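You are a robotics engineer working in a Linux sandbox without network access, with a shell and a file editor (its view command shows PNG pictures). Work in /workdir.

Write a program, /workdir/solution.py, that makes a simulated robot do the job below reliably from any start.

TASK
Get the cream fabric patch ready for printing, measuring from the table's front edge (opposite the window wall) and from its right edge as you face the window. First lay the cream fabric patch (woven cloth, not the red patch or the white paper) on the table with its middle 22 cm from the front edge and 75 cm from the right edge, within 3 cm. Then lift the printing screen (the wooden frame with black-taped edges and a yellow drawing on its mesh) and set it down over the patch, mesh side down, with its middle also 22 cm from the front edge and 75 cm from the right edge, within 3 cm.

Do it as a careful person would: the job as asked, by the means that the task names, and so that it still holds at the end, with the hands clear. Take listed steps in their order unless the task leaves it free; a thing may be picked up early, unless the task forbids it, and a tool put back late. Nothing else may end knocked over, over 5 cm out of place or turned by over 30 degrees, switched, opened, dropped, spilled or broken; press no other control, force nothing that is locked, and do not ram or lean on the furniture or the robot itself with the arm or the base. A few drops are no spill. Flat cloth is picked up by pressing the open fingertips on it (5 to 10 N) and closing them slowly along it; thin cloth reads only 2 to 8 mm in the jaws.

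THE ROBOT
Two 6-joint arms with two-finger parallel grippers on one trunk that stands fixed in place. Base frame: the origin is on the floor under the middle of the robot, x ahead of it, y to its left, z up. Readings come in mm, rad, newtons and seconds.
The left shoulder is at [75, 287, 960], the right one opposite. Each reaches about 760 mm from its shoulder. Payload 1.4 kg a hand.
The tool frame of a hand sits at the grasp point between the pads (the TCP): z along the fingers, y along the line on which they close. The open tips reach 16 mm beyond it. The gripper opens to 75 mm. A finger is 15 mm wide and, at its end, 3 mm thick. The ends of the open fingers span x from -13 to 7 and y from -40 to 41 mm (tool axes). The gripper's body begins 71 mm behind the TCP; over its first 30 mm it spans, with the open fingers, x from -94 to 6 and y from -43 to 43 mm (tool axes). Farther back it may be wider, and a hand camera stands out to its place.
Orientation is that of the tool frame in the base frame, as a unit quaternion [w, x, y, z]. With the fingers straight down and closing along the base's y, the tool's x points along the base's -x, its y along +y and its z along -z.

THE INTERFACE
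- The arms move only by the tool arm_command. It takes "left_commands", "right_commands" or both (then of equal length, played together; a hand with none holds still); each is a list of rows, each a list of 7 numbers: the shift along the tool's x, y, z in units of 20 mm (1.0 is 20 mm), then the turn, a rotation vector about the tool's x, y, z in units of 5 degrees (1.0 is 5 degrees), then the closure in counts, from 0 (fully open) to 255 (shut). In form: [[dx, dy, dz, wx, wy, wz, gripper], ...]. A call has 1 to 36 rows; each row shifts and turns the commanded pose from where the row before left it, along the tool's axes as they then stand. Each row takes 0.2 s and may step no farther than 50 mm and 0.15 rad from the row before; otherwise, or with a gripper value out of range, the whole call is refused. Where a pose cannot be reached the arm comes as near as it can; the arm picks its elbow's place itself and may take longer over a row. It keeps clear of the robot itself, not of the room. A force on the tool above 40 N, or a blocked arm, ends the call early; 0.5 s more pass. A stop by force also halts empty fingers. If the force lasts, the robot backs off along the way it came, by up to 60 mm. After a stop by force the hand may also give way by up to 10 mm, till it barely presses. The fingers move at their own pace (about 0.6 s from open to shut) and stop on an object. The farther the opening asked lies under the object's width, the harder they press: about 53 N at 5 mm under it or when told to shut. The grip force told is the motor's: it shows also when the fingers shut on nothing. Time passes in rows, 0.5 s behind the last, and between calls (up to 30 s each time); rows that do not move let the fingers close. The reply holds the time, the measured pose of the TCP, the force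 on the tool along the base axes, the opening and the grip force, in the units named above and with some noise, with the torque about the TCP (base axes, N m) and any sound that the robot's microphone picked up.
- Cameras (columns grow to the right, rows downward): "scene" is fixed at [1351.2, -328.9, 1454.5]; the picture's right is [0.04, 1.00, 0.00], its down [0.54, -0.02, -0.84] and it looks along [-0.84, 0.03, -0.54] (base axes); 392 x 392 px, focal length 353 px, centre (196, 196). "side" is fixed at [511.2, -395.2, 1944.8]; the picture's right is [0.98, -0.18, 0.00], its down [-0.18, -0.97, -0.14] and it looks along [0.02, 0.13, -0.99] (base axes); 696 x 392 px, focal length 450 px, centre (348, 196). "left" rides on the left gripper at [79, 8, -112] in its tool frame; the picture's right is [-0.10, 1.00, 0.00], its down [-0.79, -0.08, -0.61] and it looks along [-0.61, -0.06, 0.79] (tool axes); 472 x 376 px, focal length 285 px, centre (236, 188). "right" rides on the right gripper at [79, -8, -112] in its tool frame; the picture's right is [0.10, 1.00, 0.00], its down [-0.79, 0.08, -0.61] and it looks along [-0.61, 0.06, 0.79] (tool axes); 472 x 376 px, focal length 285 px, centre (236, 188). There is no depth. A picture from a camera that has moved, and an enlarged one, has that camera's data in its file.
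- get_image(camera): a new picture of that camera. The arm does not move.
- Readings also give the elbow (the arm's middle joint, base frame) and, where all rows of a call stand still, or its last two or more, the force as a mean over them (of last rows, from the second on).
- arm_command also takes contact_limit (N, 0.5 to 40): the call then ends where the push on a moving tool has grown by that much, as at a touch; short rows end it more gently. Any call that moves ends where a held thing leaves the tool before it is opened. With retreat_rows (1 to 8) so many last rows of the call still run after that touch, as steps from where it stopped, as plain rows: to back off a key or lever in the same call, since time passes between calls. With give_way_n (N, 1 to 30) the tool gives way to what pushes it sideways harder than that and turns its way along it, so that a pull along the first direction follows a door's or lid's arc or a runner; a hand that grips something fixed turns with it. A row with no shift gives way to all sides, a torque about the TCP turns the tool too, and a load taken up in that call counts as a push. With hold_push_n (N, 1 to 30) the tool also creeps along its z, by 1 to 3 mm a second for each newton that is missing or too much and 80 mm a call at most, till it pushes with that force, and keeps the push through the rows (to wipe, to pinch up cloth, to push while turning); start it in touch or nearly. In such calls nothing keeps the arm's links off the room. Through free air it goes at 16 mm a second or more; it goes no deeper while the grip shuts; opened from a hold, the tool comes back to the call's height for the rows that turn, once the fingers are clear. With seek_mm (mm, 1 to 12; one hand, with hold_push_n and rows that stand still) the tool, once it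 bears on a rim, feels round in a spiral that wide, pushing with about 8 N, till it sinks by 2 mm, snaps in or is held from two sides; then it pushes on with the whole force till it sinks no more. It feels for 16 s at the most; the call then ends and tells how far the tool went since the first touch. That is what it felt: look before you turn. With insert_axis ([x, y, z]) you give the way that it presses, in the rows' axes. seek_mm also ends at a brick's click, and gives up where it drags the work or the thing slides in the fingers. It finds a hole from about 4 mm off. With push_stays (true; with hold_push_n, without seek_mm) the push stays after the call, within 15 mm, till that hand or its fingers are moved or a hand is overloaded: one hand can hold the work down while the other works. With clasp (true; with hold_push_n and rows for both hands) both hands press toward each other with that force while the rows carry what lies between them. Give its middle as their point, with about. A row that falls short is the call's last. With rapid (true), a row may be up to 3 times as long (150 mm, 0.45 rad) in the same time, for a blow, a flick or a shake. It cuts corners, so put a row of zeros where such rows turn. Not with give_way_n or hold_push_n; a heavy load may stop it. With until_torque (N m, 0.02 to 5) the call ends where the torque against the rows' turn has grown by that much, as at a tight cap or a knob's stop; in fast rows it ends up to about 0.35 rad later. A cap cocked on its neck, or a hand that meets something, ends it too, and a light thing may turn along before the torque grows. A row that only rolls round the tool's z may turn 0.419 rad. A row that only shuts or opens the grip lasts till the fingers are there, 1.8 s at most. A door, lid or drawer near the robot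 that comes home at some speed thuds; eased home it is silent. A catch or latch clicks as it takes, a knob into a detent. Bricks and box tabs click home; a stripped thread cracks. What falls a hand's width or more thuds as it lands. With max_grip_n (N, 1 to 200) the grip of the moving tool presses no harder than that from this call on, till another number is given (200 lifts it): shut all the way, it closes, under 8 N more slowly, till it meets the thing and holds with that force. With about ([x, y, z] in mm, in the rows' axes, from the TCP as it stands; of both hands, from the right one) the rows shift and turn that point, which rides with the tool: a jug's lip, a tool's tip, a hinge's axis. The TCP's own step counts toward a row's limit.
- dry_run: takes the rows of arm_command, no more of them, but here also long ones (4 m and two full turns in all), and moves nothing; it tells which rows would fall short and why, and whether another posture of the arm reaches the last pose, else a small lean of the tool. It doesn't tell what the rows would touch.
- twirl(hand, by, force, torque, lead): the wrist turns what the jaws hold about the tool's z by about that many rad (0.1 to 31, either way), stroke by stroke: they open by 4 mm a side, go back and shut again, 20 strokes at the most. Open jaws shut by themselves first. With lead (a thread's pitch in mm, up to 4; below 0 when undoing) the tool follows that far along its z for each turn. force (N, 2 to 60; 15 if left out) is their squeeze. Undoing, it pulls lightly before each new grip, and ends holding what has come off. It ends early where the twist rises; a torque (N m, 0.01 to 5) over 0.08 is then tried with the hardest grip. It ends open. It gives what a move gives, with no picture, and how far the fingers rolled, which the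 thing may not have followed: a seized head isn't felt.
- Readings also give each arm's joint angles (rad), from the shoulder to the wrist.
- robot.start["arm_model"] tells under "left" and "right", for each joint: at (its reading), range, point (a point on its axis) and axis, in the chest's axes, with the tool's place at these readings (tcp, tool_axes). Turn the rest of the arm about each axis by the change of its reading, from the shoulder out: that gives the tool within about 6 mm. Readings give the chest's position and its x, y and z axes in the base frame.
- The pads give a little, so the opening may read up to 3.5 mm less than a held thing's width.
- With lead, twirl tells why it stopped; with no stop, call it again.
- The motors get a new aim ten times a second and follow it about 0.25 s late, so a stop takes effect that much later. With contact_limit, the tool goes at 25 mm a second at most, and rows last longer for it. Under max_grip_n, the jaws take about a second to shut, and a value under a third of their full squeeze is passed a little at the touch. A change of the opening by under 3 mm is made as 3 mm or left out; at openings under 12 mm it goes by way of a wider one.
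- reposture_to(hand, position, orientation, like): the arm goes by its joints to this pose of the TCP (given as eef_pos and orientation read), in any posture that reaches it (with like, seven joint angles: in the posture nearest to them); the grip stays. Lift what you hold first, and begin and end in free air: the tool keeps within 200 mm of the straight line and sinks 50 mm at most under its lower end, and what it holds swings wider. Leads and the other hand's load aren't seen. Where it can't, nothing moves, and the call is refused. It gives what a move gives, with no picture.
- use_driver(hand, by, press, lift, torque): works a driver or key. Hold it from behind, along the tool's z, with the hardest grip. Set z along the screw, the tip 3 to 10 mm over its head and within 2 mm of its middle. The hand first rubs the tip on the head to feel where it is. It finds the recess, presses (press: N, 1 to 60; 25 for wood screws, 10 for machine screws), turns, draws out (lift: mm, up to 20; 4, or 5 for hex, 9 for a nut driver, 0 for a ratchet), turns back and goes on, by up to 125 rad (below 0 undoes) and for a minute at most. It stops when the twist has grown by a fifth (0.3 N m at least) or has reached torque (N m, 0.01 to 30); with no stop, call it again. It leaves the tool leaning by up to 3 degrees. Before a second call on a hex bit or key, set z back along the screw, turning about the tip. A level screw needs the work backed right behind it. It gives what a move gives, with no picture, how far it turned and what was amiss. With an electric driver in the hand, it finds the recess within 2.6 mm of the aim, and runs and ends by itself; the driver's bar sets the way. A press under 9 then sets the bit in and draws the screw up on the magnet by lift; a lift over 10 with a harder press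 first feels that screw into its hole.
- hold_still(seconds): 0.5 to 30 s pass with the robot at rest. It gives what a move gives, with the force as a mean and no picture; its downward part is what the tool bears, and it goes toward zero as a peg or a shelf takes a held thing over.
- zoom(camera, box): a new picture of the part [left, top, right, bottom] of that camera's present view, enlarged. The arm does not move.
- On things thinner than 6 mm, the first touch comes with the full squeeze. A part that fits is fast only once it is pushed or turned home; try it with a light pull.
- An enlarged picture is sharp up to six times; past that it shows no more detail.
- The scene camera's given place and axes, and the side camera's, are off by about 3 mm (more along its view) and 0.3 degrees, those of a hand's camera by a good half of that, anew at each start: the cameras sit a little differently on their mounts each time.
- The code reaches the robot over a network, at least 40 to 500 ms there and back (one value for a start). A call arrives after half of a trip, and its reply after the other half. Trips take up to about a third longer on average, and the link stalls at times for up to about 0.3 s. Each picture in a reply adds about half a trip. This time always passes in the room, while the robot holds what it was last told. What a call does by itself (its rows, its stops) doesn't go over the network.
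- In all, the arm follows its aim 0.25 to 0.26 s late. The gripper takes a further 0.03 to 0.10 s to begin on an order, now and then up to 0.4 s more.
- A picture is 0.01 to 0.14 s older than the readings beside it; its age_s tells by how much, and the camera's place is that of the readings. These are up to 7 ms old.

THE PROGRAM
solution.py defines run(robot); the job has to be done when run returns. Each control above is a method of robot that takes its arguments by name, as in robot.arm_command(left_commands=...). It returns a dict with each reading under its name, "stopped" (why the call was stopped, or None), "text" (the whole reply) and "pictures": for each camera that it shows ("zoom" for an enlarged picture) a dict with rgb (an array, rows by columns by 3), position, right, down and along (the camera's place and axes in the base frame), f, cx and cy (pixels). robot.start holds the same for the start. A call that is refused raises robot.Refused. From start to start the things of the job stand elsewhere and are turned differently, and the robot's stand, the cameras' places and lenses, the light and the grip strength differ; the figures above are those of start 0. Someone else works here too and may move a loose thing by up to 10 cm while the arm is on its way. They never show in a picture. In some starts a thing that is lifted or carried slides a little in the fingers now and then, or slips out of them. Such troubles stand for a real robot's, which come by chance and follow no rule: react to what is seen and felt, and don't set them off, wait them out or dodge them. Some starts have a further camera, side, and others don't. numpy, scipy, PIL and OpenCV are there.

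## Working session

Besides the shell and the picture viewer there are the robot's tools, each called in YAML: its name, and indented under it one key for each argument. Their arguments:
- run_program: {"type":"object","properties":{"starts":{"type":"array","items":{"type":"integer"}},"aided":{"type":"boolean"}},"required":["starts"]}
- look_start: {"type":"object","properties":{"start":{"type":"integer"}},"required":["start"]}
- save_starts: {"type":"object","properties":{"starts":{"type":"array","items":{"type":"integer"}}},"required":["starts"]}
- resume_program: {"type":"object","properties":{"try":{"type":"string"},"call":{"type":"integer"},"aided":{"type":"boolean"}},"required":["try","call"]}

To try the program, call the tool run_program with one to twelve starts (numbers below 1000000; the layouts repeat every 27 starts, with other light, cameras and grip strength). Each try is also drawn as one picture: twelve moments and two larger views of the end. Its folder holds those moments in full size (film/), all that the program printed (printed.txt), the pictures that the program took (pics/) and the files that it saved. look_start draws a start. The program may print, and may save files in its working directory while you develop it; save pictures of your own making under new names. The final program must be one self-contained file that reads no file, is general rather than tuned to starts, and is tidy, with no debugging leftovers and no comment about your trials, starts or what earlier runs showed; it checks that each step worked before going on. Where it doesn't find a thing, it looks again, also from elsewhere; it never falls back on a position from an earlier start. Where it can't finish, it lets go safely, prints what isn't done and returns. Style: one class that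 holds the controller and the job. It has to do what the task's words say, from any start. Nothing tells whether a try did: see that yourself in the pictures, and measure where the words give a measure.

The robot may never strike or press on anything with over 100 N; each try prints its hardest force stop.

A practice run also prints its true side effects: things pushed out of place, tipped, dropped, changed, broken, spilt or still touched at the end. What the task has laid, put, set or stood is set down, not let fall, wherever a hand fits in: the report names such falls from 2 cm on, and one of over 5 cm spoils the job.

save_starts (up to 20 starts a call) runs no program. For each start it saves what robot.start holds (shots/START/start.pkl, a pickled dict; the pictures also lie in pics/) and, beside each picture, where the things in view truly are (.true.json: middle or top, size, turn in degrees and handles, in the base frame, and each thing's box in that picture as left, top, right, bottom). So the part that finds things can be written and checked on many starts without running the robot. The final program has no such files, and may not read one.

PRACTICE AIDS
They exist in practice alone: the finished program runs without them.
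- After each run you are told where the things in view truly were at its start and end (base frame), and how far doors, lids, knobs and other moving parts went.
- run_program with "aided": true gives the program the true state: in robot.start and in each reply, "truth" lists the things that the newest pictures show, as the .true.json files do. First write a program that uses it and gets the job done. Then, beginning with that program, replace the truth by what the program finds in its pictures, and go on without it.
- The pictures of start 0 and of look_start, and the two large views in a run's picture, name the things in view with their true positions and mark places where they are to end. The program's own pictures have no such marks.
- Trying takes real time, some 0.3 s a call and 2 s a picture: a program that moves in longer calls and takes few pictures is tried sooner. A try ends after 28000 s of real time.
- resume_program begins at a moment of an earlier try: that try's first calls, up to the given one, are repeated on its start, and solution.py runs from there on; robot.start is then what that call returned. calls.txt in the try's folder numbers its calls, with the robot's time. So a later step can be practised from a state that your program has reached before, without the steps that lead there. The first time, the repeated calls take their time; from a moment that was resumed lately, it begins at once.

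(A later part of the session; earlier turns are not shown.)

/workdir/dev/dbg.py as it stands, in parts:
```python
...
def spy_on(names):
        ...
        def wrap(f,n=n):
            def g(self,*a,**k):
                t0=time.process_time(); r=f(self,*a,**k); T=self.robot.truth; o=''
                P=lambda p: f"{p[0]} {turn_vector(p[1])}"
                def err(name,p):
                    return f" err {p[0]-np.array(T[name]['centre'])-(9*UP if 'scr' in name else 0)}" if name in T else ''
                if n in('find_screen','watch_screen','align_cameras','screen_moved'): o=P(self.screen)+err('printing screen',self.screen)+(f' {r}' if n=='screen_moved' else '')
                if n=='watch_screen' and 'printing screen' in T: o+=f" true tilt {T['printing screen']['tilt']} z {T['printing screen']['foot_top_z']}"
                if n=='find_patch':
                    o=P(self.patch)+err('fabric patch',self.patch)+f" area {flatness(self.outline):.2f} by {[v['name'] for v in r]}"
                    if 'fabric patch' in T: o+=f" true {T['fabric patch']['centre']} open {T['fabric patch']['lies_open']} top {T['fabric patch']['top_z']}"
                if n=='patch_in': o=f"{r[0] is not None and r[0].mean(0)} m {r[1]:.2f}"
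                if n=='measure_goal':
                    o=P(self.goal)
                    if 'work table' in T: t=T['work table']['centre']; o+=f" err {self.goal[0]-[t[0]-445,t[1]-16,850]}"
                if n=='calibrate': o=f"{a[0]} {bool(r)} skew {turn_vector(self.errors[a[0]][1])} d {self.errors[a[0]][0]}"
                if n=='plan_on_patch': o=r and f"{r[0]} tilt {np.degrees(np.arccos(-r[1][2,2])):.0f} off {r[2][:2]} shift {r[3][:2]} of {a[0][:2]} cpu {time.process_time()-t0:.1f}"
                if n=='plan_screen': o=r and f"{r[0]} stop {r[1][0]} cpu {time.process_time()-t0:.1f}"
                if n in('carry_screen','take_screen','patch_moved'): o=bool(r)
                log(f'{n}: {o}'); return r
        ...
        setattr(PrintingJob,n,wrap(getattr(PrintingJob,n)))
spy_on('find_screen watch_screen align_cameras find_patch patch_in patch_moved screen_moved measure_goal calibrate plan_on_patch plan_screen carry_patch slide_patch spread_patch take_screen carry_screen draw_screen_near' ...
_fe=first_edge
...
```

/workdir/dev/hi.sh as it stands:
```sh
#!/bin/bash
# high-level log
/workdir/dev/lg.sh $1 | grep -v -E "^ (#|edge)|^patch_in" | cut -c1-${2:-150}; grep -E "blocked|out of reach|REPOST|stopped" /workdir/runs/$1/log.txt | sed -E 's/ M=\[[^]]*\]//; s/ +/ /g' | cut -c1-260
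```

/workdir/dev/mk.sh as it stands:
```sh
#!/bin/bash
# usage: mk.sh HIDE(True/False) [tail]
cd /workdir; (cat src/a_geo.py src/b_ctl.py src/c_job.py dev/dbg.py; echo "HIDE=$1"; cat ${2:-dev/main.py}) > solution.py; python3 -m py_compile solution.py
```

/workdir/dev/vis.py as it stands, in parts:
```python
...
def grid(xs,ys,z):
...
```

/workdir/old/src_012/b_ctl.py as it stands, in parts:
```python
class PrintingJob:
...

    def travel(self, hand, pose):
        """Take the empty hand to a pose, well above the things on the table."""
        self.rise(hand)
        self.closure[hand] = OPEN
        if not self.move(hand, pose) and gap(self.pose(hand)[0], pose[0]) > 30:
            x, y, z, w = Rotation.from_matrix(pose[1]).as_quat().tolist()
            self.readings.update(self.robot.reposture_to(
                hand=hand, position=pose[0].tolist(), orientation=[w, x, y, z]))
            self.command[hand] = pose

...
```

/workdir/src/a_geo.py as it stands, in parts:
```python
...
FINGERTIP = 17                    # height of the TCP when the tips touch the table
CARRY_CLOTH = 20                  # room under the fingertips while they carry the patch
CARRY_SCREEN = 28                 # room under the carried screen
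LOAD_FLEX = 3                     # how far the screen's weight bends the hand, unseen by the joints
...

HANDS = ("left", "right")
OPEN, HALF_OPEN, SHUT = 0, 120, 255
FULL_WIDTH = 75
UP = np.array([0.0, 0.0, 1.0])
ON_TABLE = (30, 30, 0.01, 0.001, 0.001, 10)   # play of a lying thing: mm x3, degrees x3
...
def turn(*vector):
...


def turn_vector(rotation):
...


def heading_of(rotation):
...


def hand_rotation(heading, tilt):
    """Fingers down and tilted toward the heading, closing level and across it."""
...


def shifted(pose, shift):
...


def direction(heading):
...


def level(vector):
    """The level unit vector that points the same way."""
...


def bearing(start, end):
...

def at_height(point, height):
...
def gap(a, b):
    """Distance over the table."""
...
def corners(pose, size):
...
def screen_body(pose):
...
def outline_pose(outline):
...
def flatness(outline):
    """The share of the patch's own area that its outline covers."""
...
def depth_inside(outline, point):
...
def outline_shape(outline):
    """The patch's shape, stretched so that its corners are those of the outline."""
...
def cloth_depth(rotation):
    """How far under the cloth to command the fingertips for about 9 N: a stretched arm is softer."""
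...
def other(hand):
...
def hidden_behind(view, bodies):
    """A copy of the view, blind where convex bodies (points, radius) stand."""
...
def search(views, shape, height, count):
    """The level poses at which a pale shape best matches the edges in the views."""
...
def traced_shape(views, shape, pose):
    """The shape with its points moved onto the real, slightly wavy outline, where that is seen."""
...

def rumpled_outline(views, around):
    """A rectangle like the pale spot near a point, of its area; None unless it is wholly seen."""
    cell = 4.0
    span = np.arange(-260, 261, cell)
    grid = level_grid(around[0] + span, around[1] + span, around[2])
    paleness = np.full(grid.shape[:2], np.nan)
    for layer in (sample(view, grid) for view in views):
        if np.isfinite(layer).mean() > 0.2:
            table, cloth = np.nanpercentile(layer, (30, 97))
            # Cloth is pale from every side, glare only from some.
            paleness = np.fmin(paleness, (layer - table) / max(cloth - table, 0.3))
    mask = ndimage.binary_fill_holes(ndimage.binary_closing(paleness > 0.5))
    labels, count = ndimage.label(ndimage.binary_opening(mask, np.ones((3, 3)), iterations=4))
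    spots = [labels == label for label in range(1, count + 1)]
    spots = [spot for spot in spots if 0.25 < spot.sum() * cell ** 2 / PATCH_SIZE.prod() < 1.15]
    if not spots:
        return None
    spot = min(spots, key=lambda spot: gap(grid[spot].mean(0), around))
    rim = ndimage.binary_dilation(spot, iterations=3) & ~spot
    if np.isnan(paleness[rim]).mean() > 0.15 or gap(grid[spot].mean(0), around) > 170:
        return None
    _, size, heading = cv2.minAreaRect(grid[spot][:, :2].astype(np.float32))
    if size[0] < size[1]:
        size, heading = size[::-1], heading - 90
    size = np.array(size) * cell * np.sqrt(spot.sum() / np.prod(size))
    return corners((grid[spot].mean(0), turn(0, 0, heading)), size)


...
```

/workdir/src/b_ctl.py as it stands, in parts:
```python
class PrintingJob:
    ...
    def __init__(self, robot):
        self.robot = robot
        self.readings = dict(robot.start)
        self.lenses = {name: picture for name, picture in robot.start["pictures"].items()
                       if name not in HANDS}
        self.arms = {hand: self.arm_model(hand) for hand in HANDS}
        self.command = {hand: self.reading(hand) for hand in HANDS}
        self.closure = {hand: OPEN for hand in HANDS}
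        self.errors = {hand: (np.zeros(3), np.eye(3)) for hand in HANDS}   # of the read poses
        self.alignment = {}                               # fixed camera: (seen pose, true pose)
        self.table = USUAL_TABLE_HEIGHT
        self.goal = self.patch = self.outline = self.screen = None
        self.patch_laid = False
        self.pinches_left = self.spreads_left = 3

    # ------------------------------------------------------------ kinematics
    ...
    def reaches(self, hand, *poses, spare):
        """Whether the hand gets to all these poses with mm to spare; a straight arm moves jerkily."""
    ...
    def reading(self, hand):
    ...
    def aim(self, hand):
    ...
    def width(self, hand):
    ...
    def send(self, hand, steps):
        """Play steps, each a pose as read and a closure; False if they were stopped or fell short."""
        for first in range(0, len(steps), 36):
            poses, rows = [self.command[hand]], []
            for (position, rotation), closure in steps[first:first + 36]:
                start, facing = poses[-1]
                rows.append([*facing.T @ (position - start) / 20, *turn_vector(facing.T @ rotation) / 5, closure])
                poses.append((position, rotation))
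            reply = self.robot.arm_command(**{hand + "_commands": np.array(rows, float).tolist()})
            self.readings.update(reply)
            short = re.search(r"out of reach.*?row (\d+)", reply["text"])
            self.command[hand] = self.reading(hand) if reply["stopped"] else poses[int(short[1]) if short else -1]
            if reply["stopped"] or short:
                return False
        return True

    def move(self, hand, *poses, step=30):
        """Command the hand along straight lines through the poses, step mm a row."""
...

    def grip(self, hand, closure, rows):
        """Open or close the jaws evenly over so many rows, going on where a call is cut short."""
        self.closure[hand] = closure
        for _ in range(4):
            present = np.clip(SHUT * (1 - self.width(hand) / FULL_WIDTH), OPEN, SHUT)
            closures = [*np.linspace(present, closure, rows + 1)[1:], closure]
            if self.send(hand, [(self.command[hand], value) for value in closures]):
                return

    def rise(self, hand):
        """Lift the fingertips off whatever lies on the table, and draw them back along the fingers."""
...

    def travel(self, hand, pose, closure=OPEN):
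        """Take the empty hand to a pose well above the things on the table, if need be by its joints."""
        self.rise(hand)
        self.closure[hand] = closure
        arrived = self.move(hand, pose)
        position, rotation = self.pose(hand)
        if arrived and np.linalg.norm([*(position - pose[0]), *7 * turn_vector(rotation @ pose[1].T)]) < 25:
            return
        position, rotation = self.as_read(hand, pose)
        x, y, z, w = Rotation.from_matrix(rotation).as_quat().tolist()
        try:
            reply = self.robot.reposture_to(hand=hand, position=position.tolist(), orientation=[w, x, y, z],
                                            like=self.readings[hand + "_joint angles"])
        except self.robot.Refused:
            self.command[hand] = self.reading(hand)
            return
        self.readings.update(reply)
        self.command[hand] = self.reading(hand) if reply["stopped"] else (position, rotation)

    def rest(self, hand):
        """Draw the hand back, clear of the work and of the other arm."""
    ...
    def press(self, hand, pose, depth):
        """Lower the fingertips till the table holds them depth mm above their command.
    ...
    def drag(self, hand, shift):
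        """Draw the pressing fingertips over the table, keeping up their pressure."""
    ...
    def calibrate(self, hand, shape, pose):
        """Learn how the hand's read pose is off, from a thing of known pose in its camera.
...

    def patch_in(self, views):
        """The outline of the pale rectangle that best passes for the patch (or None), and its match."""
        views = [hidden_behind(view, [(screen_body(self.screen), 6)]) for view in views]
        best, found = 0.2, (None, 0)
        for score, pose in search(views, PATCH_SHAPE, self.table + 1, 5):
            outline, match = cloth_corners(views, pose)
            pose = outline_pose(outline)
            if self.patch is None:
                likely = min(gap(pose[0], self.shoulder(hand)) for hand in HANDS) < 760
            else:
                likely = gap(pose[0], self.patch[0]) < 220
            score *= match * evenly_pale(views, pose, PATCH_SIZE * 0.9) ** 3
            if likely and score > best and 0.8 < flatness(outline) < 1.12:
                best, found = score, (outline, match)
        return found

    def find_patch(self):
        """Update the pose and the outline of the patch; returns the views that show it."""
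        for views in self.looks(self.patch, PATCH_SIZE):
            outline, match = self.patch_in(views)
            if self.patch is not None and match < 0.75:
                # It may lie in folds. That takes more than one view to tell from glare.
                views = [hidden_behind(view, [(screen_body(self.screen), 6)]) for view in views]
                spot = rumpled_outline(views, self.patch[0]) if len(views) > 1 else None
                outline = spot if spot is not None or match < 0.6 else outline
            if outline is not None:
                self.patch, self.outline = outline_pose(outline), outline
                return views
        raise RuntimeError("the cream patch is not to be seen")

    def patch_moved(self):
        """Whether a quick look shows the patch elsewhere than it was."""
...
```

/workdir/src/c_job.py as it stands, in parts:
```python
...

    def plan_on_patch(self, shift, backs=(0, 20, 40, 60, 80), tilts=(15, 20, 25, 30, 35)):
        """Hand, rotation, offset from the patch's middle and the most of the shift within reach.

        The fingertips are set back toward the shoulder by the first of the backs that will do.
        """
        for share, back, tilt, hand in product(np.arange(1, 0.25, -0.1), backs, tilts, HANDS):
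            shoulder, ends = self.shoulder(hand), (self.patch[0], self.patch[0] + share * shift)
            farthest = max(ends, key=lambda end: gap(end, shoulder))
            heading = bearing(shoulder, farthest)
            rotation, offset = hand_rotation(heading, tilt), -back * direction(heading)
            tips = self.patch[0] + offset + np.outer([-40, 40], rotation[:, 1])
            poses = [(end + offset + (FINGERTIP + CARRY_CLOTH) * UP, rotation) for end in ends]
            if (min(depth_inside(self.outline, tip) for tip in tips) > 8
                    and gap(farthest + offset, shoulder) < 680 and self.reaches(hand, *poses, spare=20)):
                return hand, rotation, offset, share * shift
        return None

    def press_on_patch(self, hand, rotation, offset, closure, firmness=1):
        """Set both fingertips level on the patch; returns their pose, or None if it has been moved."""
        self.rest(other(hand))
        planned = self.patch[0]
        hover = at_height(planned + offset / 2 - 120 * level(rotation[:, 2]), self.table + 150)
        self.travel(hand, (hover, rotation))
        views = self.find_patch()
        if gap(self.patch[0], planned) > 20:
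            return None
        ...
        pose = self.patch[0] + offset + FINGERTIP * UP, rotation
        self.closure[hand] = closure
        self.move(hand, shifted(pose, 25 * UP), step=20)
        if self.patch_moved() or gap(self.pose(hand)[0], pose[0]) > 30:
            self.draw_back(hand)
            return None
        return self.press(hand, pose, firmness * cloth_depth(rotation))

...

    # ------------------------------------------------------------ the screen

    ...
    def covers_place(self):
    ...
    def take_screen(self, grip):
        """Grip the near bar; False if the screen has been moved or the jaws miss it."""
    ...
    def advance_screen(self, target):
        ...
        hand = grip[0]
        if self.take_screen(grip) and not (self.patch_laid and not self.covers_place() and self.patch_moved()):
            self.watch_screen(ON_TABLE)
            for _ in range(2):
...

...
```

```bash
cd /workdir && cp -r src old/src_021 && python3 - <<'E'
def sub(s,a,b,n=1):
    assert s.count(a)>=1,a
    assert n==0 or s.count(a)==n,(a,s.count(a))
    return s.replace(a,b)
s=open('src/a_geo.py').read()
s=sub(s,'''CARRY_CLOTH = 20                  # room under the fingertips while they carry the patch
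''','''CARRY_CLOTH = 30                  # room under the fingertips while they carry the patch
''')
s=sub(s,'''HANDS = ("left", "right")
OPEN, HALF_OPEN, SHUT = 0, 120, 255
FULL_WIDTH = 75
''','''# Ways to pinch the patch, the one that creases it least first: opening, firmness of the press.
PINCHES = [(54, 1.0), (60, 1.2), (68, 1.35)]

HANDS = ("left", "right")
OPEN, HALF_OPEN, SHUT = 75, 40, 0   # openings of the jaws
''')
s=sub(s,'''def rumpled_outline(views, around):
    """A rectangle like the pale spot near a point, of its area; None unless it is wholly seen."""
''','''def rumpled_cloth(views, around):
    """A rectangle like the pale spot near a point, of its area, and the deepest notch in its rim.

    None unless the spot is wholly seen.
    """
''')
s=sub(s,'''    return corners((grid[spot].mean(0), turn(0, 0, heading)), size)
''','''    hull = cv2.convexHull(grid[spot][:, :2].astype(np.float32))[:, 0]
    notch = max(grid[spot & ~ndimage.binary_erosion(spot)], key=lambda p: depth_inside(hull, p))
    return corners((grid[spot].mean(0), turn(0, 0, heading)), size), notch
''')
open('src/a_geo.py','w').write(s)

s=open('src/b_ctl.py').read()
s=sub(s,"self.closure = {hand: OPEN","self.opening = {hand: OPEN")
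s=sub(s,"self.goal = self.patch = self.outline = self.screen = None","self.goal = self.patch = self.outline = self.notch = self.screen = None")
s=sub(s,"        self.pinches_left = self.spreads_left = 3\n","        self.pinches_left, self.spreads_left = list(PINCHES), 4\n")
s=sub(s,'''        """Play steps, each a pose as read and a closure; False if they were stopped or fell short."""
        for first in range(0, len(steps), 36):
            poses, rows = [self.command[hand]], []
            for (position, rotation), closure in steps[first:first + 36]:
                start, facing = poses[-1]
                rows.append([*facing.T @ (position - start) / 20, *turn_vector(facing.T @ rotation) / 5, closure])
                poses.append((position, rotation))
            reply = self.robot.arm_command(**{hand + "_commands": np.array(rows, float).tolist()})
            self.readings.update(reply)
            short = re.search(r"out of reach.*?row (\\d+)", reply["text"])
            self.command[hand] = self.reading(hand) if reply["stopped"] else poses[int(short[1]) if short else -1]
            if reply["stopped"] or short:
''','''        """Play steps (a pose as read and an opening); False if they were stopped or fell short."""
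        for first in range(0, len(steps), 36):
            poses, rows = [self.command[hand]], []
            for (position, rotation), opening in steps[first:first + 36]:
                start, facing = poses[-1]
                rows.append([*facing.T @ (position - start) / 20,
                             *turn_vector(facing.T @ rotation) / 5, 255 * (1 - opening / OPEN)])
                poses.append((position, rotation))
            reply = self.robot.arm_command(**{hand + "_commands": np.array(rows, float).tolist()})
            self.readings.update(reply)
            short = re.search(r"out of reach.*?row (\\d+)", reply["text"])
            last = poses[int(short[1]) if short else -1]
            self.command[hand] = self.reading(hand) if reply["stopped"] else last
            if reply["stopped"] or short:
''')
s=sub(s,'''    def grip(self, hand, closure, rows):''','''    def grip(self, hand, opening, rows):''')
s=sub(s,'''        self.closure[hand] = closure
        for _ in range(4):
            present = np.clip(SHUT * (1 - self.width(hand) / FULL_WIDTH), OPEN, SHUT)
            closures = [*np.linspace(present, closure, rows + 1)[1:], closure]
            if self.send(hand, [(self.command[hand], value) for value in closures]):
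''','''        self.opening[hand] = opening
        for _ in range(4):
            stages = np.linspace(np.clip(self.width(hand), SHUT, OPEN), opening, rows + 1)
            if self.send(hand, [(self.command[hand], stage) for stage in [*stages[1:], opening]]):
''')
s=sub(s,"def travel(self, hand, pose, closure=OPEN):","def travel(self, hand, pose):")
s=sub(s,"        self.closure[hand] = closure\n        arrived","        self.opening[hand] = OPEN\n        arrived")
s=s.replace("self.closure[hand]","self.opening[hand]")
s=sub(s,'''    def patch_in(self, views):
        """The outline of the pale rectangle that best passes for the patch (or None), and its match."""
        views = [hidden_behind(view, [(screen_body(self.screen), 6)]) for view in views]
''','''    def without_screen(self, views):
        return [hidden_behind(view, [(screen_body(self.screen), 6)]) for view in views]

    def patch_in(self, views):
        """The outline of the pale rectangle that best passes for the patch (or None), and its match."""
        views = self.without_screen(views)
''')
s=sub(s,'''            outline, match = self.patch_in(views)
            if self.patch is not None and match < 0.75:
                # It may lie in folds. That takes more than one view to tell from glare.
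                views = [hidden_behind(view, [(screen_body(self.screen), 6)]) for view in views]
                spot = rumpled_outline(views, self.patch[0]) if len(views) > 1 else None
                outline = spot if spot is not None or match < 0.6 else outline
            if outline is not None:
                self.patch, self.outline = outline_pose(outline), outline
''','''            (outline, match), notch = self.patch_in(views), None
            if self.patch is not None and (match < 0.75 or flatness(outline) < 0.9):
                # It may lie in folds. That takes more than one view to tell from glare.
                spot = len(views) > 1 and rumpled_cloth(self.without_screen(views), self.patch[0])
                outline, notch = spot or (outline if match > 0.6 else None, None)
            if outline is not None:
                self.patch, self.outline, self.notch = outline_pose(outline), outline, notch
''')
open('src/b_ctl.py','w').write(s)

s=open('src/c_job.py').read()
a=s.index("    def plan_on_patch"); b=s.index("    # ------------------------------------------------------------ the screen")
s=s[:a]+'''    def reaches_cloth(self, hand, rotation, *places):
        poses = [(place + (FINGERTIP + 20) * UP, rotation) for place in places]
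        return (max(gap(place, self.shoulder(hand)) for place in places) < 680
                and self.reaches(hand, *poses, spare=20))

    def plan_shift(self, shift, leads, backs):
        """Hand, rotation, offset from the patch's middle, and the most of the shift within reach.

        The fingertips lead the middle by the first of the leads that will do, and are set
        back toward the shoulder by the first of the backs.
        """
        shares, tilts = np.arange(1, 0.25, -0.1), range(15, 36, 5)
        for share, lead, back, tilt, hand in product(shares, leads, backs, tilts, HANDS):
            shoulder = self.shoulder(hand)
            ends = self.patch[0] + lead * level(shift) + np.outer([0, share], shift)
            heading = bearing(shoulder, max(ends, key=lambda end: gap(end, shoulder)))
            rotation, ends = hand_rotation(heading, tilt), ends - back * direction(heading)
            tips = ends[0] + np.outer([-35, 35], rotation[:, 1])
            if (min(depth_inside(self.outline, tip) for tip in tips) > (5 if lead else 12)
                    and self.reaches_cloth(hand, rotation, *ends)):
                return hand, rotation, ends[0] - self.patch[0], share * shift
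        return None

    def plan_spread(self):
        """Hand, rotation and offset that put the fingertips astride the fold from middle to notch."""
        fold = bearing(self.patch[0], self.notch)
        length = max(gap(self.patch[0], self.notch) - 28, 0)
        for share, swing, tilt, hand in product((1, 0.5, 0), (1, 0.8, 0.6), range(15, 36, 5), HANDS):
            offset = share * length * direction(fold)
            heading = bearing(self.shoulder(hand), self.patch[0] + offset)
            rotation = hand_rotation(heading + swing * ((fold - heading + 90) % 180 - 90), tilt)
            if self.reaches_cloth(hand, rotation, self.patch[0] + offset):
                return hand, rotation, offset
        return None

    def press_on_patch(self, hand, rotation, offset, opening, firmness=1):
        """Set both fingertips level on the patch; returns their pose, or None if it has been moved."""
        self.rest(other(hand))
        planned = self.patch[0]
        back = level(planned - self.shoulder(hand))
        hover = at_height(planned + offset / 2 - 120 * back, self.table + 150)
        self.travel(hand, (hover, rotation))
        views = self.find_patch()
        if gap(self.patch[0], planned) > 20:
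            return None
        if gap(self.pose(hand)[0], hover) > 30:   # the search has taken the hand away
            self.travel(hand, (hover, rotation))
        if flatness(self.outline) > 0.9:
            shape = traced_shape(views, outline_shape(self.outline), self.patch)
            self.calibrate(hand, shape, self.patch)
        pose = self.patch[0] + offset + FINGERTIP * UP, rotation
        self.opening[hand] = opening
        self.move(hand, shifted(pose, 25 * UP), step=20)
        if self.patch_moved() or gap(self.pose(hand)[0], pose[0]) > 30:
            self.draw_back(hand)
            return None
        return self.press(hand, pose, firmness * cloth_depth(rotation))

    def draw_back(self, hand):
        """Lift the open fingers off the table and take them out of the cameras' way."""
        self.rise(hand)
        position, rotation = self.pose(hand)
        back = level(position - self.shoulder(hand))
        self.travel(hand, (at_height(position - 110 * back, self.table + 150), rotation))

    def carry_patch(self, hand, rotation, offset, shift):
        """Pinch the patch up near its leading edge, so that it trails flat, and lay it down again."""
        pose = self.press_on_patch(hand, rotation, offset, *self.pinches_left[0])
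        if pose is None:
            return
        self.pinches_left.pop(0)
        self.grip(hand, SHUT, rows=7)
        if self.holds_cloth(hand):
            lifted = shifted(pose, CARRY_CLOTH * UP)
            if self.move(hand, lifted, step=5) and self.holds_cloth(hand):
                self.pinches_left.clear()
                self.move(hand, shifted(lifted, shift), step=8)
                pose = at_height(self.aim(hand)[0], pose[0][2]), rotation
            self.press(hand, pose, cloth_depth(rotation))
        self.grip(hand, OPEN, rows=8)   # while they press, the tips pull their fold out again
        self.draw_back(hand)
        self.patch = at_height(pose[0] - offset, self.patch[0][2]), self.patch[1]

    def holds_cloth(self, hand):
        return self.width(hand) > 0.8

    def spread_patch(self, hand, rotation, offset):
        """Press the fingertips down on either side of a fold and open them."""
        self.spreads_left -= 1
        if self.press_on_patch(hand, rotation, offset, HALF_OPEN, 1.25):
            self.grip(hand, OPEN, rows=8)
            self.draw_back(hand)

    def slide_patch(self, hand, rotation, offset, shift):
        """Draw the lying patch along under both fingertips."""
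        if self.press_on_patch(hand, rotation, offset, OPEN):
            self.drag(hand, shift)
            self.draw_back(hand)
            self.patch = shifted(self.patch, 0.8 * shift)

    def advance_patch(self, tolerance):
        """Look at the patch; unless it lies flat at the place, do the next thing to get it there."""
        self.find_patch()
        shift = at_height(self.goal[0] - self.patch[0], 0)
        miss = np.linalg.norm(shift)
        folded = self.notch is not None and flatness(self.outline) < 0.9
        self.patch_laid = False
        if folded and self.spreads_left and (plan := self.plan_spread()):
            self.spread_patch(*plan)
        elif miss < tolerance:
            self.patch_laid = True
        elif self.pinches_left and miss > 60 and (plan := self.plan_shift(shift, (50, 40), (0, 15))):
            self.carry_patch(*plan)
        elif plan := self.plan_shift(shift, (0,), (0, 20, 40, 60, 80)):
            self.slide_patch(*plan)
        else:
            raise RuntimeError("the patch lies out of reach")

'''+s[b:]
s=s.replace("self.closure[hand]","self.opening[hand]")
s=sub(s,'''        if self.take_screen(grip) and not (self.patch_laid and not self.covers_place() and self.patch_moved()):
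''','''        patch_in_sight = self.patch_laid and not self.covers_place()
        if self.take_screen(grip) and not (patch_in_sight and self.patch_moved()):
''')
open('src/c_job.py','w').write(s)
s=open('dev/dbg.py').read()
s=s.replace("if n=='plan_on_patch'","if n=='plan_spread': o=r and f\"{r[0]} head {heading_of(r[1])+180:.0f} off {r[2][:2]}\"\n                if n=='plan_shift'").replace("calibrate plan_on_patch","calibrate plan_shift plan_spread")
open('dev/dbg.py','w').write(s)
E
grep -n "closure\|FULL_WIDTH\|rumpled_outline" src/*.py; dev/mk.sh False; python3 --version; cat dev/lg.sh
```

```text
Python 3.13.15
#!/bin/bash
# lg.sh RUNDIR [grep -v pattern]
cat /workdir/runs/$1/log.txt | sed -E 's/ M=\[[^]]*\]//; s/ gf=[0-9.]+//; s/\[ +/[/g; s/ +/ /g; s/move<//; s/ \]/]/g' | uniq -f3
```

run_program:
  starts: [60,61,62,63,64,65]
  aided: true

```text
start 60: the program ran to its end; ended at 166 s after 148 calls; force stops 0; side effects: none; picture: runs/022_start60/film.png
truly, at the start (base frame, mm): fabric patch middle [551.0, 121.0, 851.0], its own corners [[437.0, 40.0, 851.0], [655.0, 29.0, 851.0], [664.0, 199.0, 851.0], [446.0, 209.0, 851.0]], 100% lying open; work table middle [1065.0, -46.0, 425.0], turned -90.0 degrees; printing screen middle [682.0, -440.0, 859.0], turned -90.0 degrees
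truly, at the end (base frame, mm): fabric patch middle [630.0, -53.0, 850.0], its own corners [[518.0, -132.0, 850.0], [731.0, -146.0, 850.0], [743.0, 22.0, 851.0], [527.0, 37.0, 851.0]], 100% lying open; work table middle [1065.0, -46.0, 425.0], turned -90.0 degrees; printing screen middle [625.0, -72.0, 860.0], turned -90.0 degrees

start 61: the program ran to its end; ended at 192 s after 133 calls; force stops 0; side effects: none; picture: runs/022_start61/film.png
truly, at the start (base frame, mm): fabric patch middle [551.0, 221.0, 851.0], its own corners [[437.0, 140.0, 851.0], [655.0, 129.0, 851.0], [664.0, 299.0, 851.0], [446.0, 309.0, 851.0]], 100% lying open; work table middle [1065.0, 54.0, 425.0], turned -90.0 degrees; printing screen middle [540.0, -408.0, 859.0], turned -90.0 degrees
truly, at the end (base frame, mm): fabric patch middle [630.0, 37.0, 850.0], its own corners [[553.0, -79.0, 850.0], [757.0, -13.0, 851.0], [708.0, 150.0, 851.0], [503.0, 82.0, 850.0]], 100% lying open; work table middle [1065.0, 54.0, 425.0], turned -90.0 degrees; printing screen middle [567.0, -16.0, 860.0], turned -71.0 degrees
Not finished (the screen lies out of reach): the screen does not lie over the patch.

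start 62: the program ran to its end; ended at 170 s after 98 calls; force stops 0; side effects: none; picture: runs/022_start62/film.png
truly, at the start (base frame, mm): fabric patch middle [451.0, 121.0, 851.0], its own corners [[337.0, 40.0, 851.0], [555.0, 29.0, 851.0], [564.0, 199.0, 851.0], [346.0, 209.0, 851.0]], 100% lying open; work table middle [965.0, -46.0, 425.0], turned -90.0 degrees; printing screen middle [556.0, -426.0, 859.0], turned -90.0 degrees
truly, at the end (base frame, mm): fabric patch middle [530.0, -56.0, 850.0], its own corners [[407.0, -121.0, 850.0], [615.0, -162.0, 850.0], [654.0, 4.0, 850.0], [440.0, 46.0, 851.0]], 100% lying open; work table middle [965.0, -46.0, 425.0], turned -90.0 degrees; printing screen middle [532.0, -70.0, 860.0], turned -90.0 degrees; long tape strip middle [639.0, 289.0, 858.0], its own corners [[611.0, 427.0, 860.0], [622.0, 153.0, 885.0], [668.0, 153.0, 875.0], [658.0, 428.0, 864.0]], 100% lying open

start 63: the program ran to its end; ended at 181 s after 107 calls; force stops 0; side effects: none; picture: runs/022_start63/film.png
truly, at the start (base frame, mm): fabric patch middle [451.0, 171.0, 851.0], its own corners [[337.0, 90.0, 851.0], [555.0, 79.0, 851.0], [564.0, 249.0, 851.0], [346.0, 259.0, 851.0]], 100% lying open; work table middle [965.0, 4.0, 425.0], turned -90.0 degrees; printing screen middle [635.0, -431.0, 859.0], turned -90.0 degrees; long tape strip middle [639.0, 335.0, 857.0], its own corners [[609.0, 473.0, 860.0], [622.0, 199.0, 883.0], [669.0, 199.0, 874.0], [657.0, 474.0, 864.0]], 100% lying open; short tape strip middle [696.0, 270.0, 855.0], its own corners [[687.0, 326.0, 851.0], [682.0, 217.0, 866.0], [706.0, 216.0, 863.0], [711.0, 324.0, 852.0]], 100% lying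 open
truly, at the end (base frame, mm): fabric patch middle [532.0, -15.0, 850.0], its own corners [[446.0, -123.0, 850.0], [652.0, -78.0, 850.0], [621.0, 89.0, 850.0], [408.0, 41.0, 850.0]], 100% lying open; work table middle [965.0, 4.0, 425.0], turned -90.0 degrees; printing screen middle [523.0, -18.0, 860.0], turned -90.0 degrees; long tape strip middle [639.0, 337.0, 858.0], its own corners [[610.0, 475.0, 860.0], [622.0, 202.0, 887.0], [669.0, 201.0, 877.0], [658.0, 476.0, 864.0]], 100% lying open

start 64: the program ran to its end; ended at 124 s after 98 calls; force stops 0; side effects: none; picture: runs/022_start64/film.png
truly, at the start (base frame, mm): fabric patch middle [451.0, 221.0, 851.0], its own corners [[337.0, 140.0, 851.0], [555.0, 129.0, 851.0], [564.0, 299.0, 851.0], [346.0, 309.0, 851.0]], 100% lying open; work table middle [965.0, 54.0, 425.0], turned -90.0 degrees; printing screen middle [575.0, -351.0, 859.0], turned -90.0 degrees; long tape strip middle [639.0, 385.0, 857.0], its own corners [[609.0, 523.0, 860.0], [622.0, 249.0, 883.0], [669.0, 249.0, 874.0], [657.0, 525.0, 864.0]], 100% lying open
truly, at the end (base frame, mm): fabric patch middle [529.0, 37.0, 850.0], its own corners [[412.0, -34.0, 850.0], [621.0, -63.0, 850.0], [648.0, 105.0, 850.0], [432.0, 133.0, 850.0]], 100% lying open; work table middle [965.0, 54.0, 425.0], turned -90.0 degrees; printing screen middle [521.0, 31.0, 860.0], turned -90.0 degrees; long tape strip middle [639.0, 386.0, 858.0], its own corners [[610.0, 524.0, 860.0], [622.0, 250.0, 885.0], [669.0, 250.0, 875.0], [657.0, 525.0, 864.0]], 100% lying open

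start 65: the program ran to its end; ended at 143 s after 107 calls; force stops 0; side effects: none; picture: runs/022_start65/film.png
truly, at the start (base frame, mm): fabric patch middle [501.0, 171.0, 851.0], its own corners [[387.0, 90.0, 851.0], [605.0, 79.0, 851.0], [614.0, 249.0, 851.0], [396.0, 259.0, 851.0]], 100% lying open; work table middle [1015.0, 4.0, 425.0], turned -90.0 degrees; printing screen middle [482.0, -329.0, 859.0], turned -90.0 degrees
truly, at the end (base frame, mm): fabric patch middle [579.0, -5.0, 850.0], its own corners [[468.0, -89.0, 850.0], [680.0, -95.0, 850.0], [691.0, 75.0, 850.0], [472.0, 80.0, 850.0]], 100% lying open; work table middle [1015.0, 4.0, 425.0], turned -90.0 degrees; printing screen middle [576.0, -16.0, 860.0], turned -90.0 degrees
```

```bash
cd /workdir; dev/hi.sh 022_start61 170
```

```text
find_screen: [542.6 -405.8 869.4] [0. 0. -0.1] err [2.6 2.2 1.4]
align_cameras: [540.9 -405.5 864.3] [0. 0. -0.1] err [0.9 2.5 -3.7]
find_screen: [541. -405.5 864.3] [0. 0. 0.1] err [1. 2.5 -3.7]
find_patch: [552. 222.3 847.3] [0. 0. -2.4] err [1. 1.3 -3.7] area 1.00 by ['scene', 'side'] true [551.0, 221.0, 851.0] open 1.0 top 851.0
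calibrate: left True skew [-0.8 -5.7 -1.4] d [3.1 -1.4 0.7]
calibrate: right True skew [3.5 0.2 -2.1] d [1.7 2.5 -5.2]
measure_goal: [620.5 38.8 846.3] [0. 0. 0.2] err [0.5 0.8 -3.7]
find_screen: [541.1 -405.5 864.2] [0. 0. 0.1] err [1.1 2.5 -3.8]
find_patch: [553. 222.3 847.3] [0. 0. -2.4] err [2. 1.3 -3.7] area 1.00 by ['scene', 'side'] true [551.0, 221.0, 851.0] open 1.0 top 851.0
plan_shift: left tilt 35 off [-0.1 -31.8] shift [40.5 -110.1] of [67.5 -183.5] cpu 0.6
find_patch: [552.3 222.3 847.3] [0. 0. -2.4] err [1.3 1.3 -3.7] area 1.00 by ['scene', 'side'] true [551.0, 221.0, 851.0] open 1.0 top 851.0
calibrate: left True skew [0.8 -6.3 -1.2] d [-0.3 -2.6 9.6]
patch_moved: False
carry_patch: 
find_screen: [541.1 -405.6 864.2] [0. 0. 0.1] err [1.1 2.4 -3.8]
find_patch: [565. 207. 847.3] [0. 0. -0.] err [2. 2. -3.7] area 0.98 by ['scene', 'side'] true [563.0, 205.0, 851.0] open 1.0 top 854.0
plan_shift: left tilt 35 off [-1.4 -32.5] shift [27.7 -84.1] of [55.4 -168.1] cpu 0.5
find_patch: [564.5 207. 847.3] [0. 0. -0.] err [1.5 2. -3.7] area 0.99 by ['scene', 'side'] true [563.0, 205.0, 851.0] open 1.0 top 854.0
calibrate: left True skew [0.9 -6.4 -1.3] d [-0.6 -2.4 8.7]
patch_moved: False
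carry_patch: 
find_screen: [541. -405.5 864.2] [0. 0. 0.1] err [1. 2.5 -3.8]
find_patch: [611.4 115.9 847.3] [0. 0. -1.9] err [2.4 1.9 -3.7] area 0.97 by ['scene', 'side'] true [609.0, 114.0, 851.0] open 1.0 top 858.0
plan_shift: left tilt 35 off [-54.4 25.3] shift [9.1 -77.1] of [9.1 -77.1] cpu 0.1
find_patch: [611.4 115.9 847.3] [0. 0. -1.9] err [2.4 1.9 -3.7] area 0.97 by ['scene', 'side'] true [609.0, 114.0, 851.0] open 1.0 top 858.0
calibrate: left True skew [1. -6.4 -1.4] d [-0.9 -7.8 7.5]
patch_moved: False
slide_patch: 
find_screen: [541. -405.5 864.3] [0. 0. 0.1] err [1. 2.5 -3.7]
find_patch: [630.1 56.5 847.3] [0. 0. 14.4] err [2.1 1.5 -3.7] area 0.95 by ['scene', 'side'] true [628.0, 55.0, 851.0] open 1.0 top 863.0
plan_shift: left tilt 35 off [-55.2 23.6] shift [-9.6 -17.7] of [-9.6 -17.7] cpu 0.2
find_patch: [630. 56.6 847.3] [0. 0. 14.4] err [2. 1.6 -3.7] area 0.95 by ['scene', 'side'] true [628.0, 55.0, 851.0] open 1.0 top 863.0
calibrate: left True skew [1. -6.2 -1.5] d [-2.5 -11.1 6.8]
patch_moved: False
slide_patch: 
find_screen: [541.1 -405.5 864.2] [0. 0. 0.1] err [1.1 2.5 -3.8]
find_patch: [632.8 38.6 847.3] [0. 0. 19.] err [2.8 1.6 -3.7] area 0.96 by ['scene', 'side'] true [630.0, 37.0, 851.0] open 1.0 top 860.0
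plan_screen: ('right', 90, 30) stop [620.5 32.8 864.3] cpu 0.2
screen_moved: [541.1 -405.6 864.2] [0. 0. 0.1] err [1.1 2.4 -3.8] False
take_screen: True
patch_moved: False
watch_screen: [544.6 -405.4 864.2] [0. 0. -0.5] err [0.6 2.6 -3.8] true tilt 0 z [850.0, 868.0]
watch_screen: [533.7 -406.1 884.2] [-0.2 1.5 -2.3] err [1.7 2.9 -3.8] true tilt 1 z [865.0, 893.0]
watch_screen: [534.2 -406.3 884.9] [-0.3 1.4 -2.3] err [1.2 2.7 -3.1] true tilt 1 z [865.0, 894.0]
watch_screen: [573.5 -266.6 888.5] [-1.9 0.1 0.6] err [0.5 3.4 -3.5] true tilt 2 z [866.0, 900.0]
watch_screen: [599.3 -119.6 889.5] [-1. -0.7 0.8] err [0.3 3.4 -3.5] true tilt 1 z [869.0, 899.0]
watch_screen: [633.4 30.3 885.3] [-0.8 -1.1 0.5] err [0.4 4.3 -2.7] true tilt 2 z [864.0, 894.0]
watch_screen: [618.9 32.1 876.7] [-0.5 0.4 0.1] err [0.9 4.1 -2.3] true tilt 0 z [859.0, 881.0]
watch_screen: [622.1 42.4 864.3] [-0. 0. -1.8] err [-22.9 5.4 -4.7] true tilt 0 z [851.0, 869.0]
carry_screen: True
find_screen: [653.7 41.5 866.6] [0. 0. -1.9] err [0.7 3.5 -2.4]
plan_screen: None
FAILED Traceback (most recent call last):
 File "solution.py", line 1234, in run
 try: j.work()
 File "solution.py", line 1132, in work
 self.advance_screen(target if self.patch_laid else self.screen_place(BESIDE))
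 ~~~~~~~~~~~~~~~~~~~^^^^^^^^^^^^^^^^^^^^^^^^^^^^^^^^^^^^^^^^^^^^^^^^^^^^^^^^^^
 File "solution.py", line 1098, in advance_screen
 self.draw_screen_near()
 File "solution.py", line 1205, in g
 t0=time.process_time(); r=f(self,*a,**k); T=self.robot.truth; o=''
 ~^^^^^^^^^^^^^
 File "solution.py", line 998, in draw_screen_near
 raise RuntimeError("the screen lies out of reach")
RuntimeError: the screen lies out of reach

END 191.5
 #102[152.1] move<settle r p=[ 401.6 -409. 864.5] dp=[-3.6 1.2 1.9] dR=[ 0. 0.1 -0.2] F=[ 2. -1. -3.1] w=28.6 gf=49.5 ['right hand out of reach, approached as far as the arm can: row 4 (row 4: joint 6 at its end (1 is at the shoulder); short by 5.0 mm and 0.01
 #104[155.0] move<settle r p=[ 395.5 -407.1 886. ] dp=[-13.3 4.7 -19.4] dR=[-0.4 6.4 -2. ] F=[ 1. -0.2 -5.3] w=28.6 gf=49.4 ['right hand out of reach, approached as far as the arm can: row 1 (row 1: joint 6 at its end (1 is at the shoulder); short by 4.0 mm an
 #107[156.6] move<settle r p=[ 396.1 -406.9 886.5] dp=[-15.9 6. -20.5] dR=[-0.6 7.3 -2.3] F=[-0.6 -0.4 -4.3] w=28.6 gf=48.8 ['right hand out of reach, approached as far as the arm can: row 1 (row 1: joint 6 at its end (1 is at the shoulder); short by 4.0 mm an
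 #128[184.4] move<rise r p=[505. 42.7 869.1] dp=[19.2 12.2 5.6] dR=[ 1.1 1.3 -2.2] F=[-2.3 -1.2 4. ] w=74.8 gf=0.1 ["right hand out of reach, approached as far as the arm can: row 2 (row 2: the arm can't take that pose from this posture; short by 8.0 mm and 0.
 raise RuntimeError("the screen lies out of reach")
RuntimeError: the screen lies out of reach
 #131[186.8] move<rise r p=[505.1 42.7 869.3] dp=[10.2 6.3 -5.7] dR=[ 0.4 0.7 -1.3] F=[-3.3 -1.6 3.4] w=74.8 gf=0.0 ["right hand out of reach, approached as far as the arm can: row 1 (row 1: the arm can't take that pose from this posture; short by 8.0 mm and 0
 #132[187.7] move<rise r p=[505.1 42.7 869.2] dp=[ 5.2 3.1 -11.9] dR=[ 0.2 0.3 -0.7] F=[-2.5 -1.8 3.4] w=74.8 gf=0.0 ["right hand out of reach, approached as far as the arm can: row 1 (row 1: the arm can't take that pose from this posture; short by 8.0 mm and 
```

View /workdir/runs/022_start61/film.png

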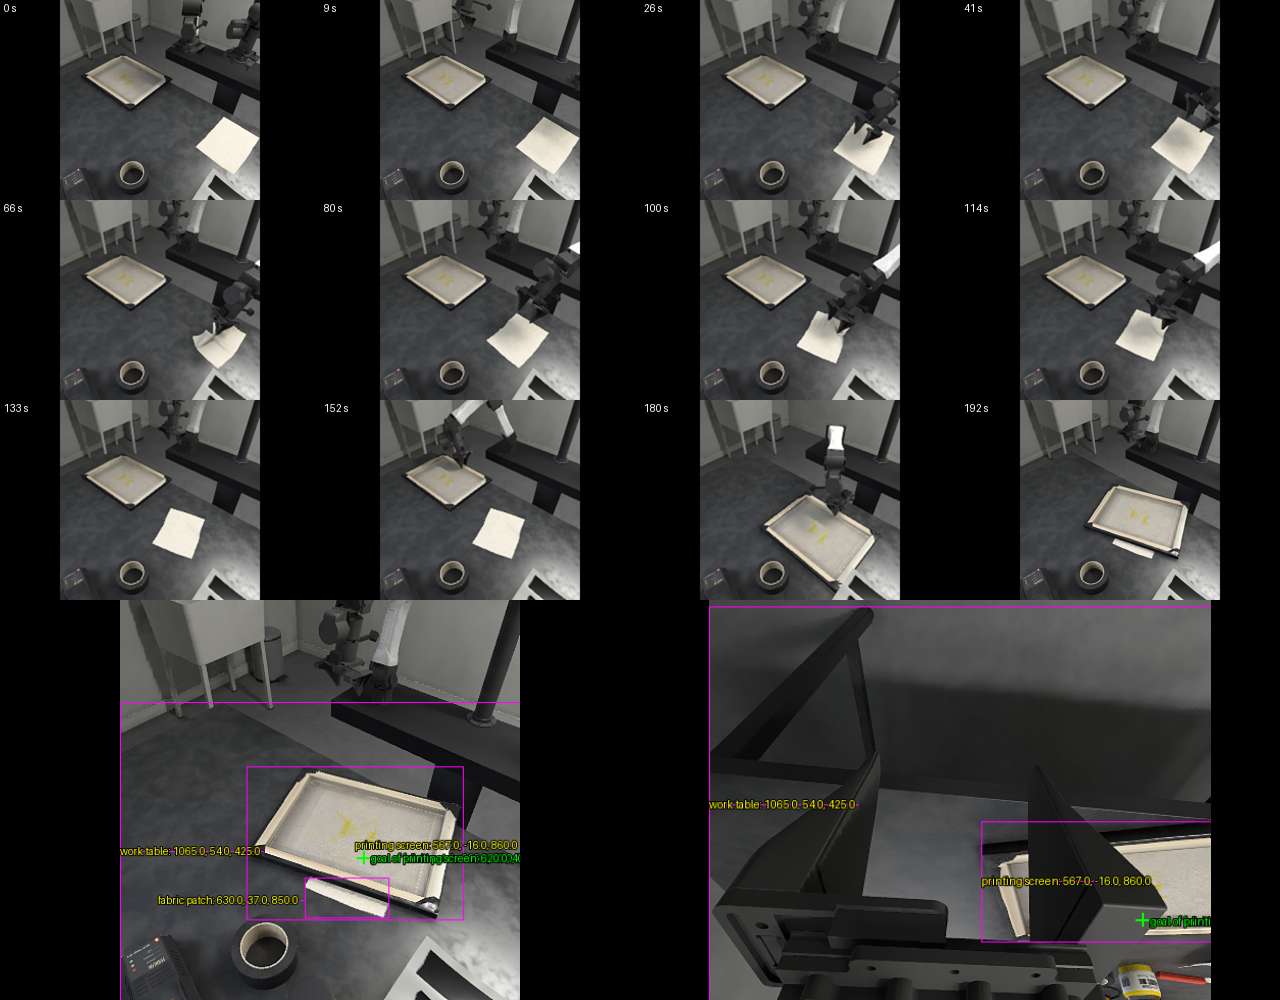

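```bash
cd /workdir && dev/lg.sh 022_start61 | grep -v "^patch_in" | sed -n '/plan_screen: (/,$p' | grep -v -E "zoom|File|~|^ self|raise|try" | cut -c1-330
```

```text
plan_screen: ('right', 90, 30) stop [620.5 32.8 864.3] cpu 0.2
 #87[133.2] travel l p=[252.7 298.9 1005.6] dp=[-171.1 173.1 9.2] dR=[5. 34.2 21.2] F=[0.8 -1.2 -0.5] w=74.6 
 #88[136.5] travel r p=[335.1 -382.4 964.2] dp=[85.2 -82.4 -42.1] dR=[16.5 -8.6 89.4] F=[-3. 1.7 -2.] w=75.0 
 #89[138.5] take_screen r p=[398.4 -405.6 909.5] dp=[63.2 -20.6 -53.7] dR=[-0.3 0.2 -0.1] F=[-5.6 2.1 -1.9] w=75.0 
screen_moved: [541.1 -405.6 864.2] [0. 0. 0.1] err [1.1 2.4 -3.8] False
 #92 get_image right patch [630.0, 37.0, 851.0] open 1.0 top 860.0 yaw 18 screen [540.0, -408.0, 859.0] yaw 0.0 tilt 0 z [850.0, 868.0]
 #93[143.1] press r p=[405.4 -413.6 862.] dp=[3.3 -7.9 -46.2] dR=[0.1 -1. -0.7] F=[2.9 -2.1 7.6] w=74.8 
 #94[144.2] take_screen r p=[405.1 -410.5 862.5] dp=[3.8 2.9 13.3] dR=[0. -0.9 -0.6] F=[0.2 -2.1 3.] w=74.8 
 #95[146.6] grip<take_screen r p=[405.3 -409.5 862.5] dp=[3.9 -3.8 4.5] dR=[-0.1 -1.2 0.4] F=[-0.1 -0.6 2.7] w=28.6 
 #96[147.7] take_screen r p=[405.2 -410.2 862.6] dp=[3.8 -4.5 4.6] dR=[-0.2 -1.3 0.4] F=[-1.3 -0.2 -0.5] w=28.6 
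 #97[148.6] take_screen r p=[405. -410.6 862.6] dp=[-0.3 -1.1 0.1] dR=[-0.1 -0.1 -0.] F=[-2.4 0.2 -0.6] w=28.6 
take_screen: True
patch_moved: False
watch_screen: [544.6 -405.4 864.2] [0. 0. -0.5] err [0.6 2.6 -3.8] true tilt 0 z [850.0, 868.0]
 #102[152.1] settle r p=[401.6 -409. 864.5] dp=[-3.6 1.2 1.9] dR=[0. 0.1 -0.2] F=[2. -1. -3.1] w=28.6 ['right hand out of reach, approached as far as the arm can: row 4 (row 4: joint 6 at its end (1 is at the shoulder); short by 5.0 mm and 0.017 rad)']
 #103[154.0] settle r p=[395.4 -407.2 885.9] dp=[-9.9 3. 6.5] dR=[-0.4 3.3 -1.6] F=[-0.3 0.4 -4.2] w=28.6 
 #104[155.0] settle r p=[395.5 -407.1 886.] dp=[-13.3 4.7 -19.4] dR=[-0.4 6.4 -2.] F=[1. -0.2 -5.3] w=28.6 ['right hand out of reach, approached as far as the arm can: row 1 (row 1: joint 6 at its end (1 is at the shoulder); short by 4.0 mm and 0.035 rad)']
watch_screen: [533.7 -406.1 884.2] [-0.2 1.5 -2.3] err [1.7 2.9 -3.8] true tilt 1 z [865.0, 893.0]
 #107[156.6] settle r p=[396.1 -406.9 886.5] dp=[-15.9 6. -20.5] dR=[-0.6 7.3 -2.3] F=[-0.6 -0.4 -4.3] w=28.6 ['right hand out of reach, approached as far as the arm can: row 1 (row 1: joint 6 at its end (1 is at the shoulder); short by 4.0 mm and 0.017 rad)']
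watch_screen: [534.2 -406.3 884.9] [-0.3 1.4 -2.3] err [1.2 2.7 -3.1] true tilt 1 z [865.0, 894.0]
 #110[161.0] settle r p=[438.2 -273. 887.1] dp=[20.7 142.7 -22.1] dR=[-1.9 5.8 -1.2] F=[-1.6 0.2 -5.2] w=28.6 
watch_screen: [573.5 -266.6 888.5] [-1.9 0.1 0.6] err [0.5 3.4 -3.5] true tilt 2 z [866.0, 900.0]
 #113[165.6] settle r p=[465. -124.7 887.1] dp=[11.6 150.3 -26.1] dR=[-0.6 7. -3.9] F=[-3.9 -2.2 -3.4] w=28.6 
watch_screen: [599.3 -119.6 889.5] [-1. -0.7 0.8] err [0.3 3.4 -3.5] true tilt 1 z [869.0, 899.0]
 #116[170.2] settle r p=[498.6 27.1 884.9] dp=[23.5 147.9 -31.7] dR=[-1.8 7.6 -4.] F=[-11.6 -6.9 -5.2] w=28.6 
watch_screen: [633.4 30.3 885.3] [-0.8 -1.1 0.5] err [0.4 4.3 -2.7] true tilt 2 z [864.0, 894.0]
 #119[172.6] settle r p=[489. 30.1 882.9] dp=[-7.2 -2.8 -38.2] dR=[-3.6 9.3 -4.] F=[6.5 3.7 -3.2] w=28.6 
 #120[173.7] settle r p=[484.2 30.1 880.7] dp=[0.9 -5.9 -50.] dR=[-3.5 8. -3.3] F=[12.2 7.3 -1.8] w=28.6 
watch_screen: [618.9 32.1 876.7] [-0.5 0.4 0.1] err [0.9 4.1 -2.3] true tilt 0 z [859.0, 881.0]
 #123[175.7] settle r p=[484.2 31. 873.5] dp=[4.3 -5.2 -56.8] dR=[-4.1 8.4 -3.4] F=[5.8 3.2 -1.3] w=28.6 
 #124[180.5] carry_screen r p=[511.1 40.2 867.4] dp=[29.6 3.6 -53.8] dR=[-4.5 9.9 -5.2] F=[-5.7 -1.9 3.3] w=28.6 
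watch_screen: [622.1 42.4 864.3] [-0. 0. -1.8] err [-22.9 5.4 -4.7] true tilt 0 z [851.0, 869.0]
carry_screen: True
 #127[183.3] grip<release r p=[504. 42.3 868.5] dp=[18.2 11.8 5.] dR=[1.3 0.8 -1.8] F=[-5.7 -2.3 3.2] w=74.8 
 #128[184.4] rise r p=[505. 42.7 869.1] dp=[19.2 12.2 5.6] dR=[1.1 1.3 -2.2] F=[-2.3 -1.2 4.] w=74.8 ["right hand out of reach, approached as far as the arm can: row 2 (row 2: the arm can't take that pose from this posture; short by 8.0 mm and 0.0 rad)"]
find_screen: [653.7 41.5 866.6] [0. 0. -1.9] err [0.7 3.5 -2.4]
plan_screen: None
FAILED Traceback (most recent call last):
 t0=time.process_time(); r=f(self,*a,**k); T=self.robot.truth; o=''
RuntimeError: the screen lies out of reach

 #131[186.8] rise r p=[505.1 42.7 869.3] dp=[10.2 6.3 -5.7] dR=[0.4 0.7 -1.3] F=[-3.3 -1.6 3.4] w=74.8 ["right hand out of reach, approached as far as the arm can: row 1 (row 1: the arm can't take that pose from this posture; short by 8.0 mm and 0.017 rad)"]
 #132[187.7] rise r p=[505.1 42.7 869.2] dp=[5.2 3.1 -11.9] dR=[0.2 0.3 -0.7] F=[-2.5 -1.8 3.4] w=74.8 ["right hand out of reach, approached as far as the arm can: row 1 (row 1: the arm can't take that pose from this posture; short by 8.0 mm and 0.017 rad)"]
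 #133[191.5] travel r p=[252.7 -296.6 987.3] dp=[-252.4 -339.3 100.] dR=[-20.5 11.9 -88.2] F=[2.5 0.8 2.4] w=75.0 
END 191.5
```

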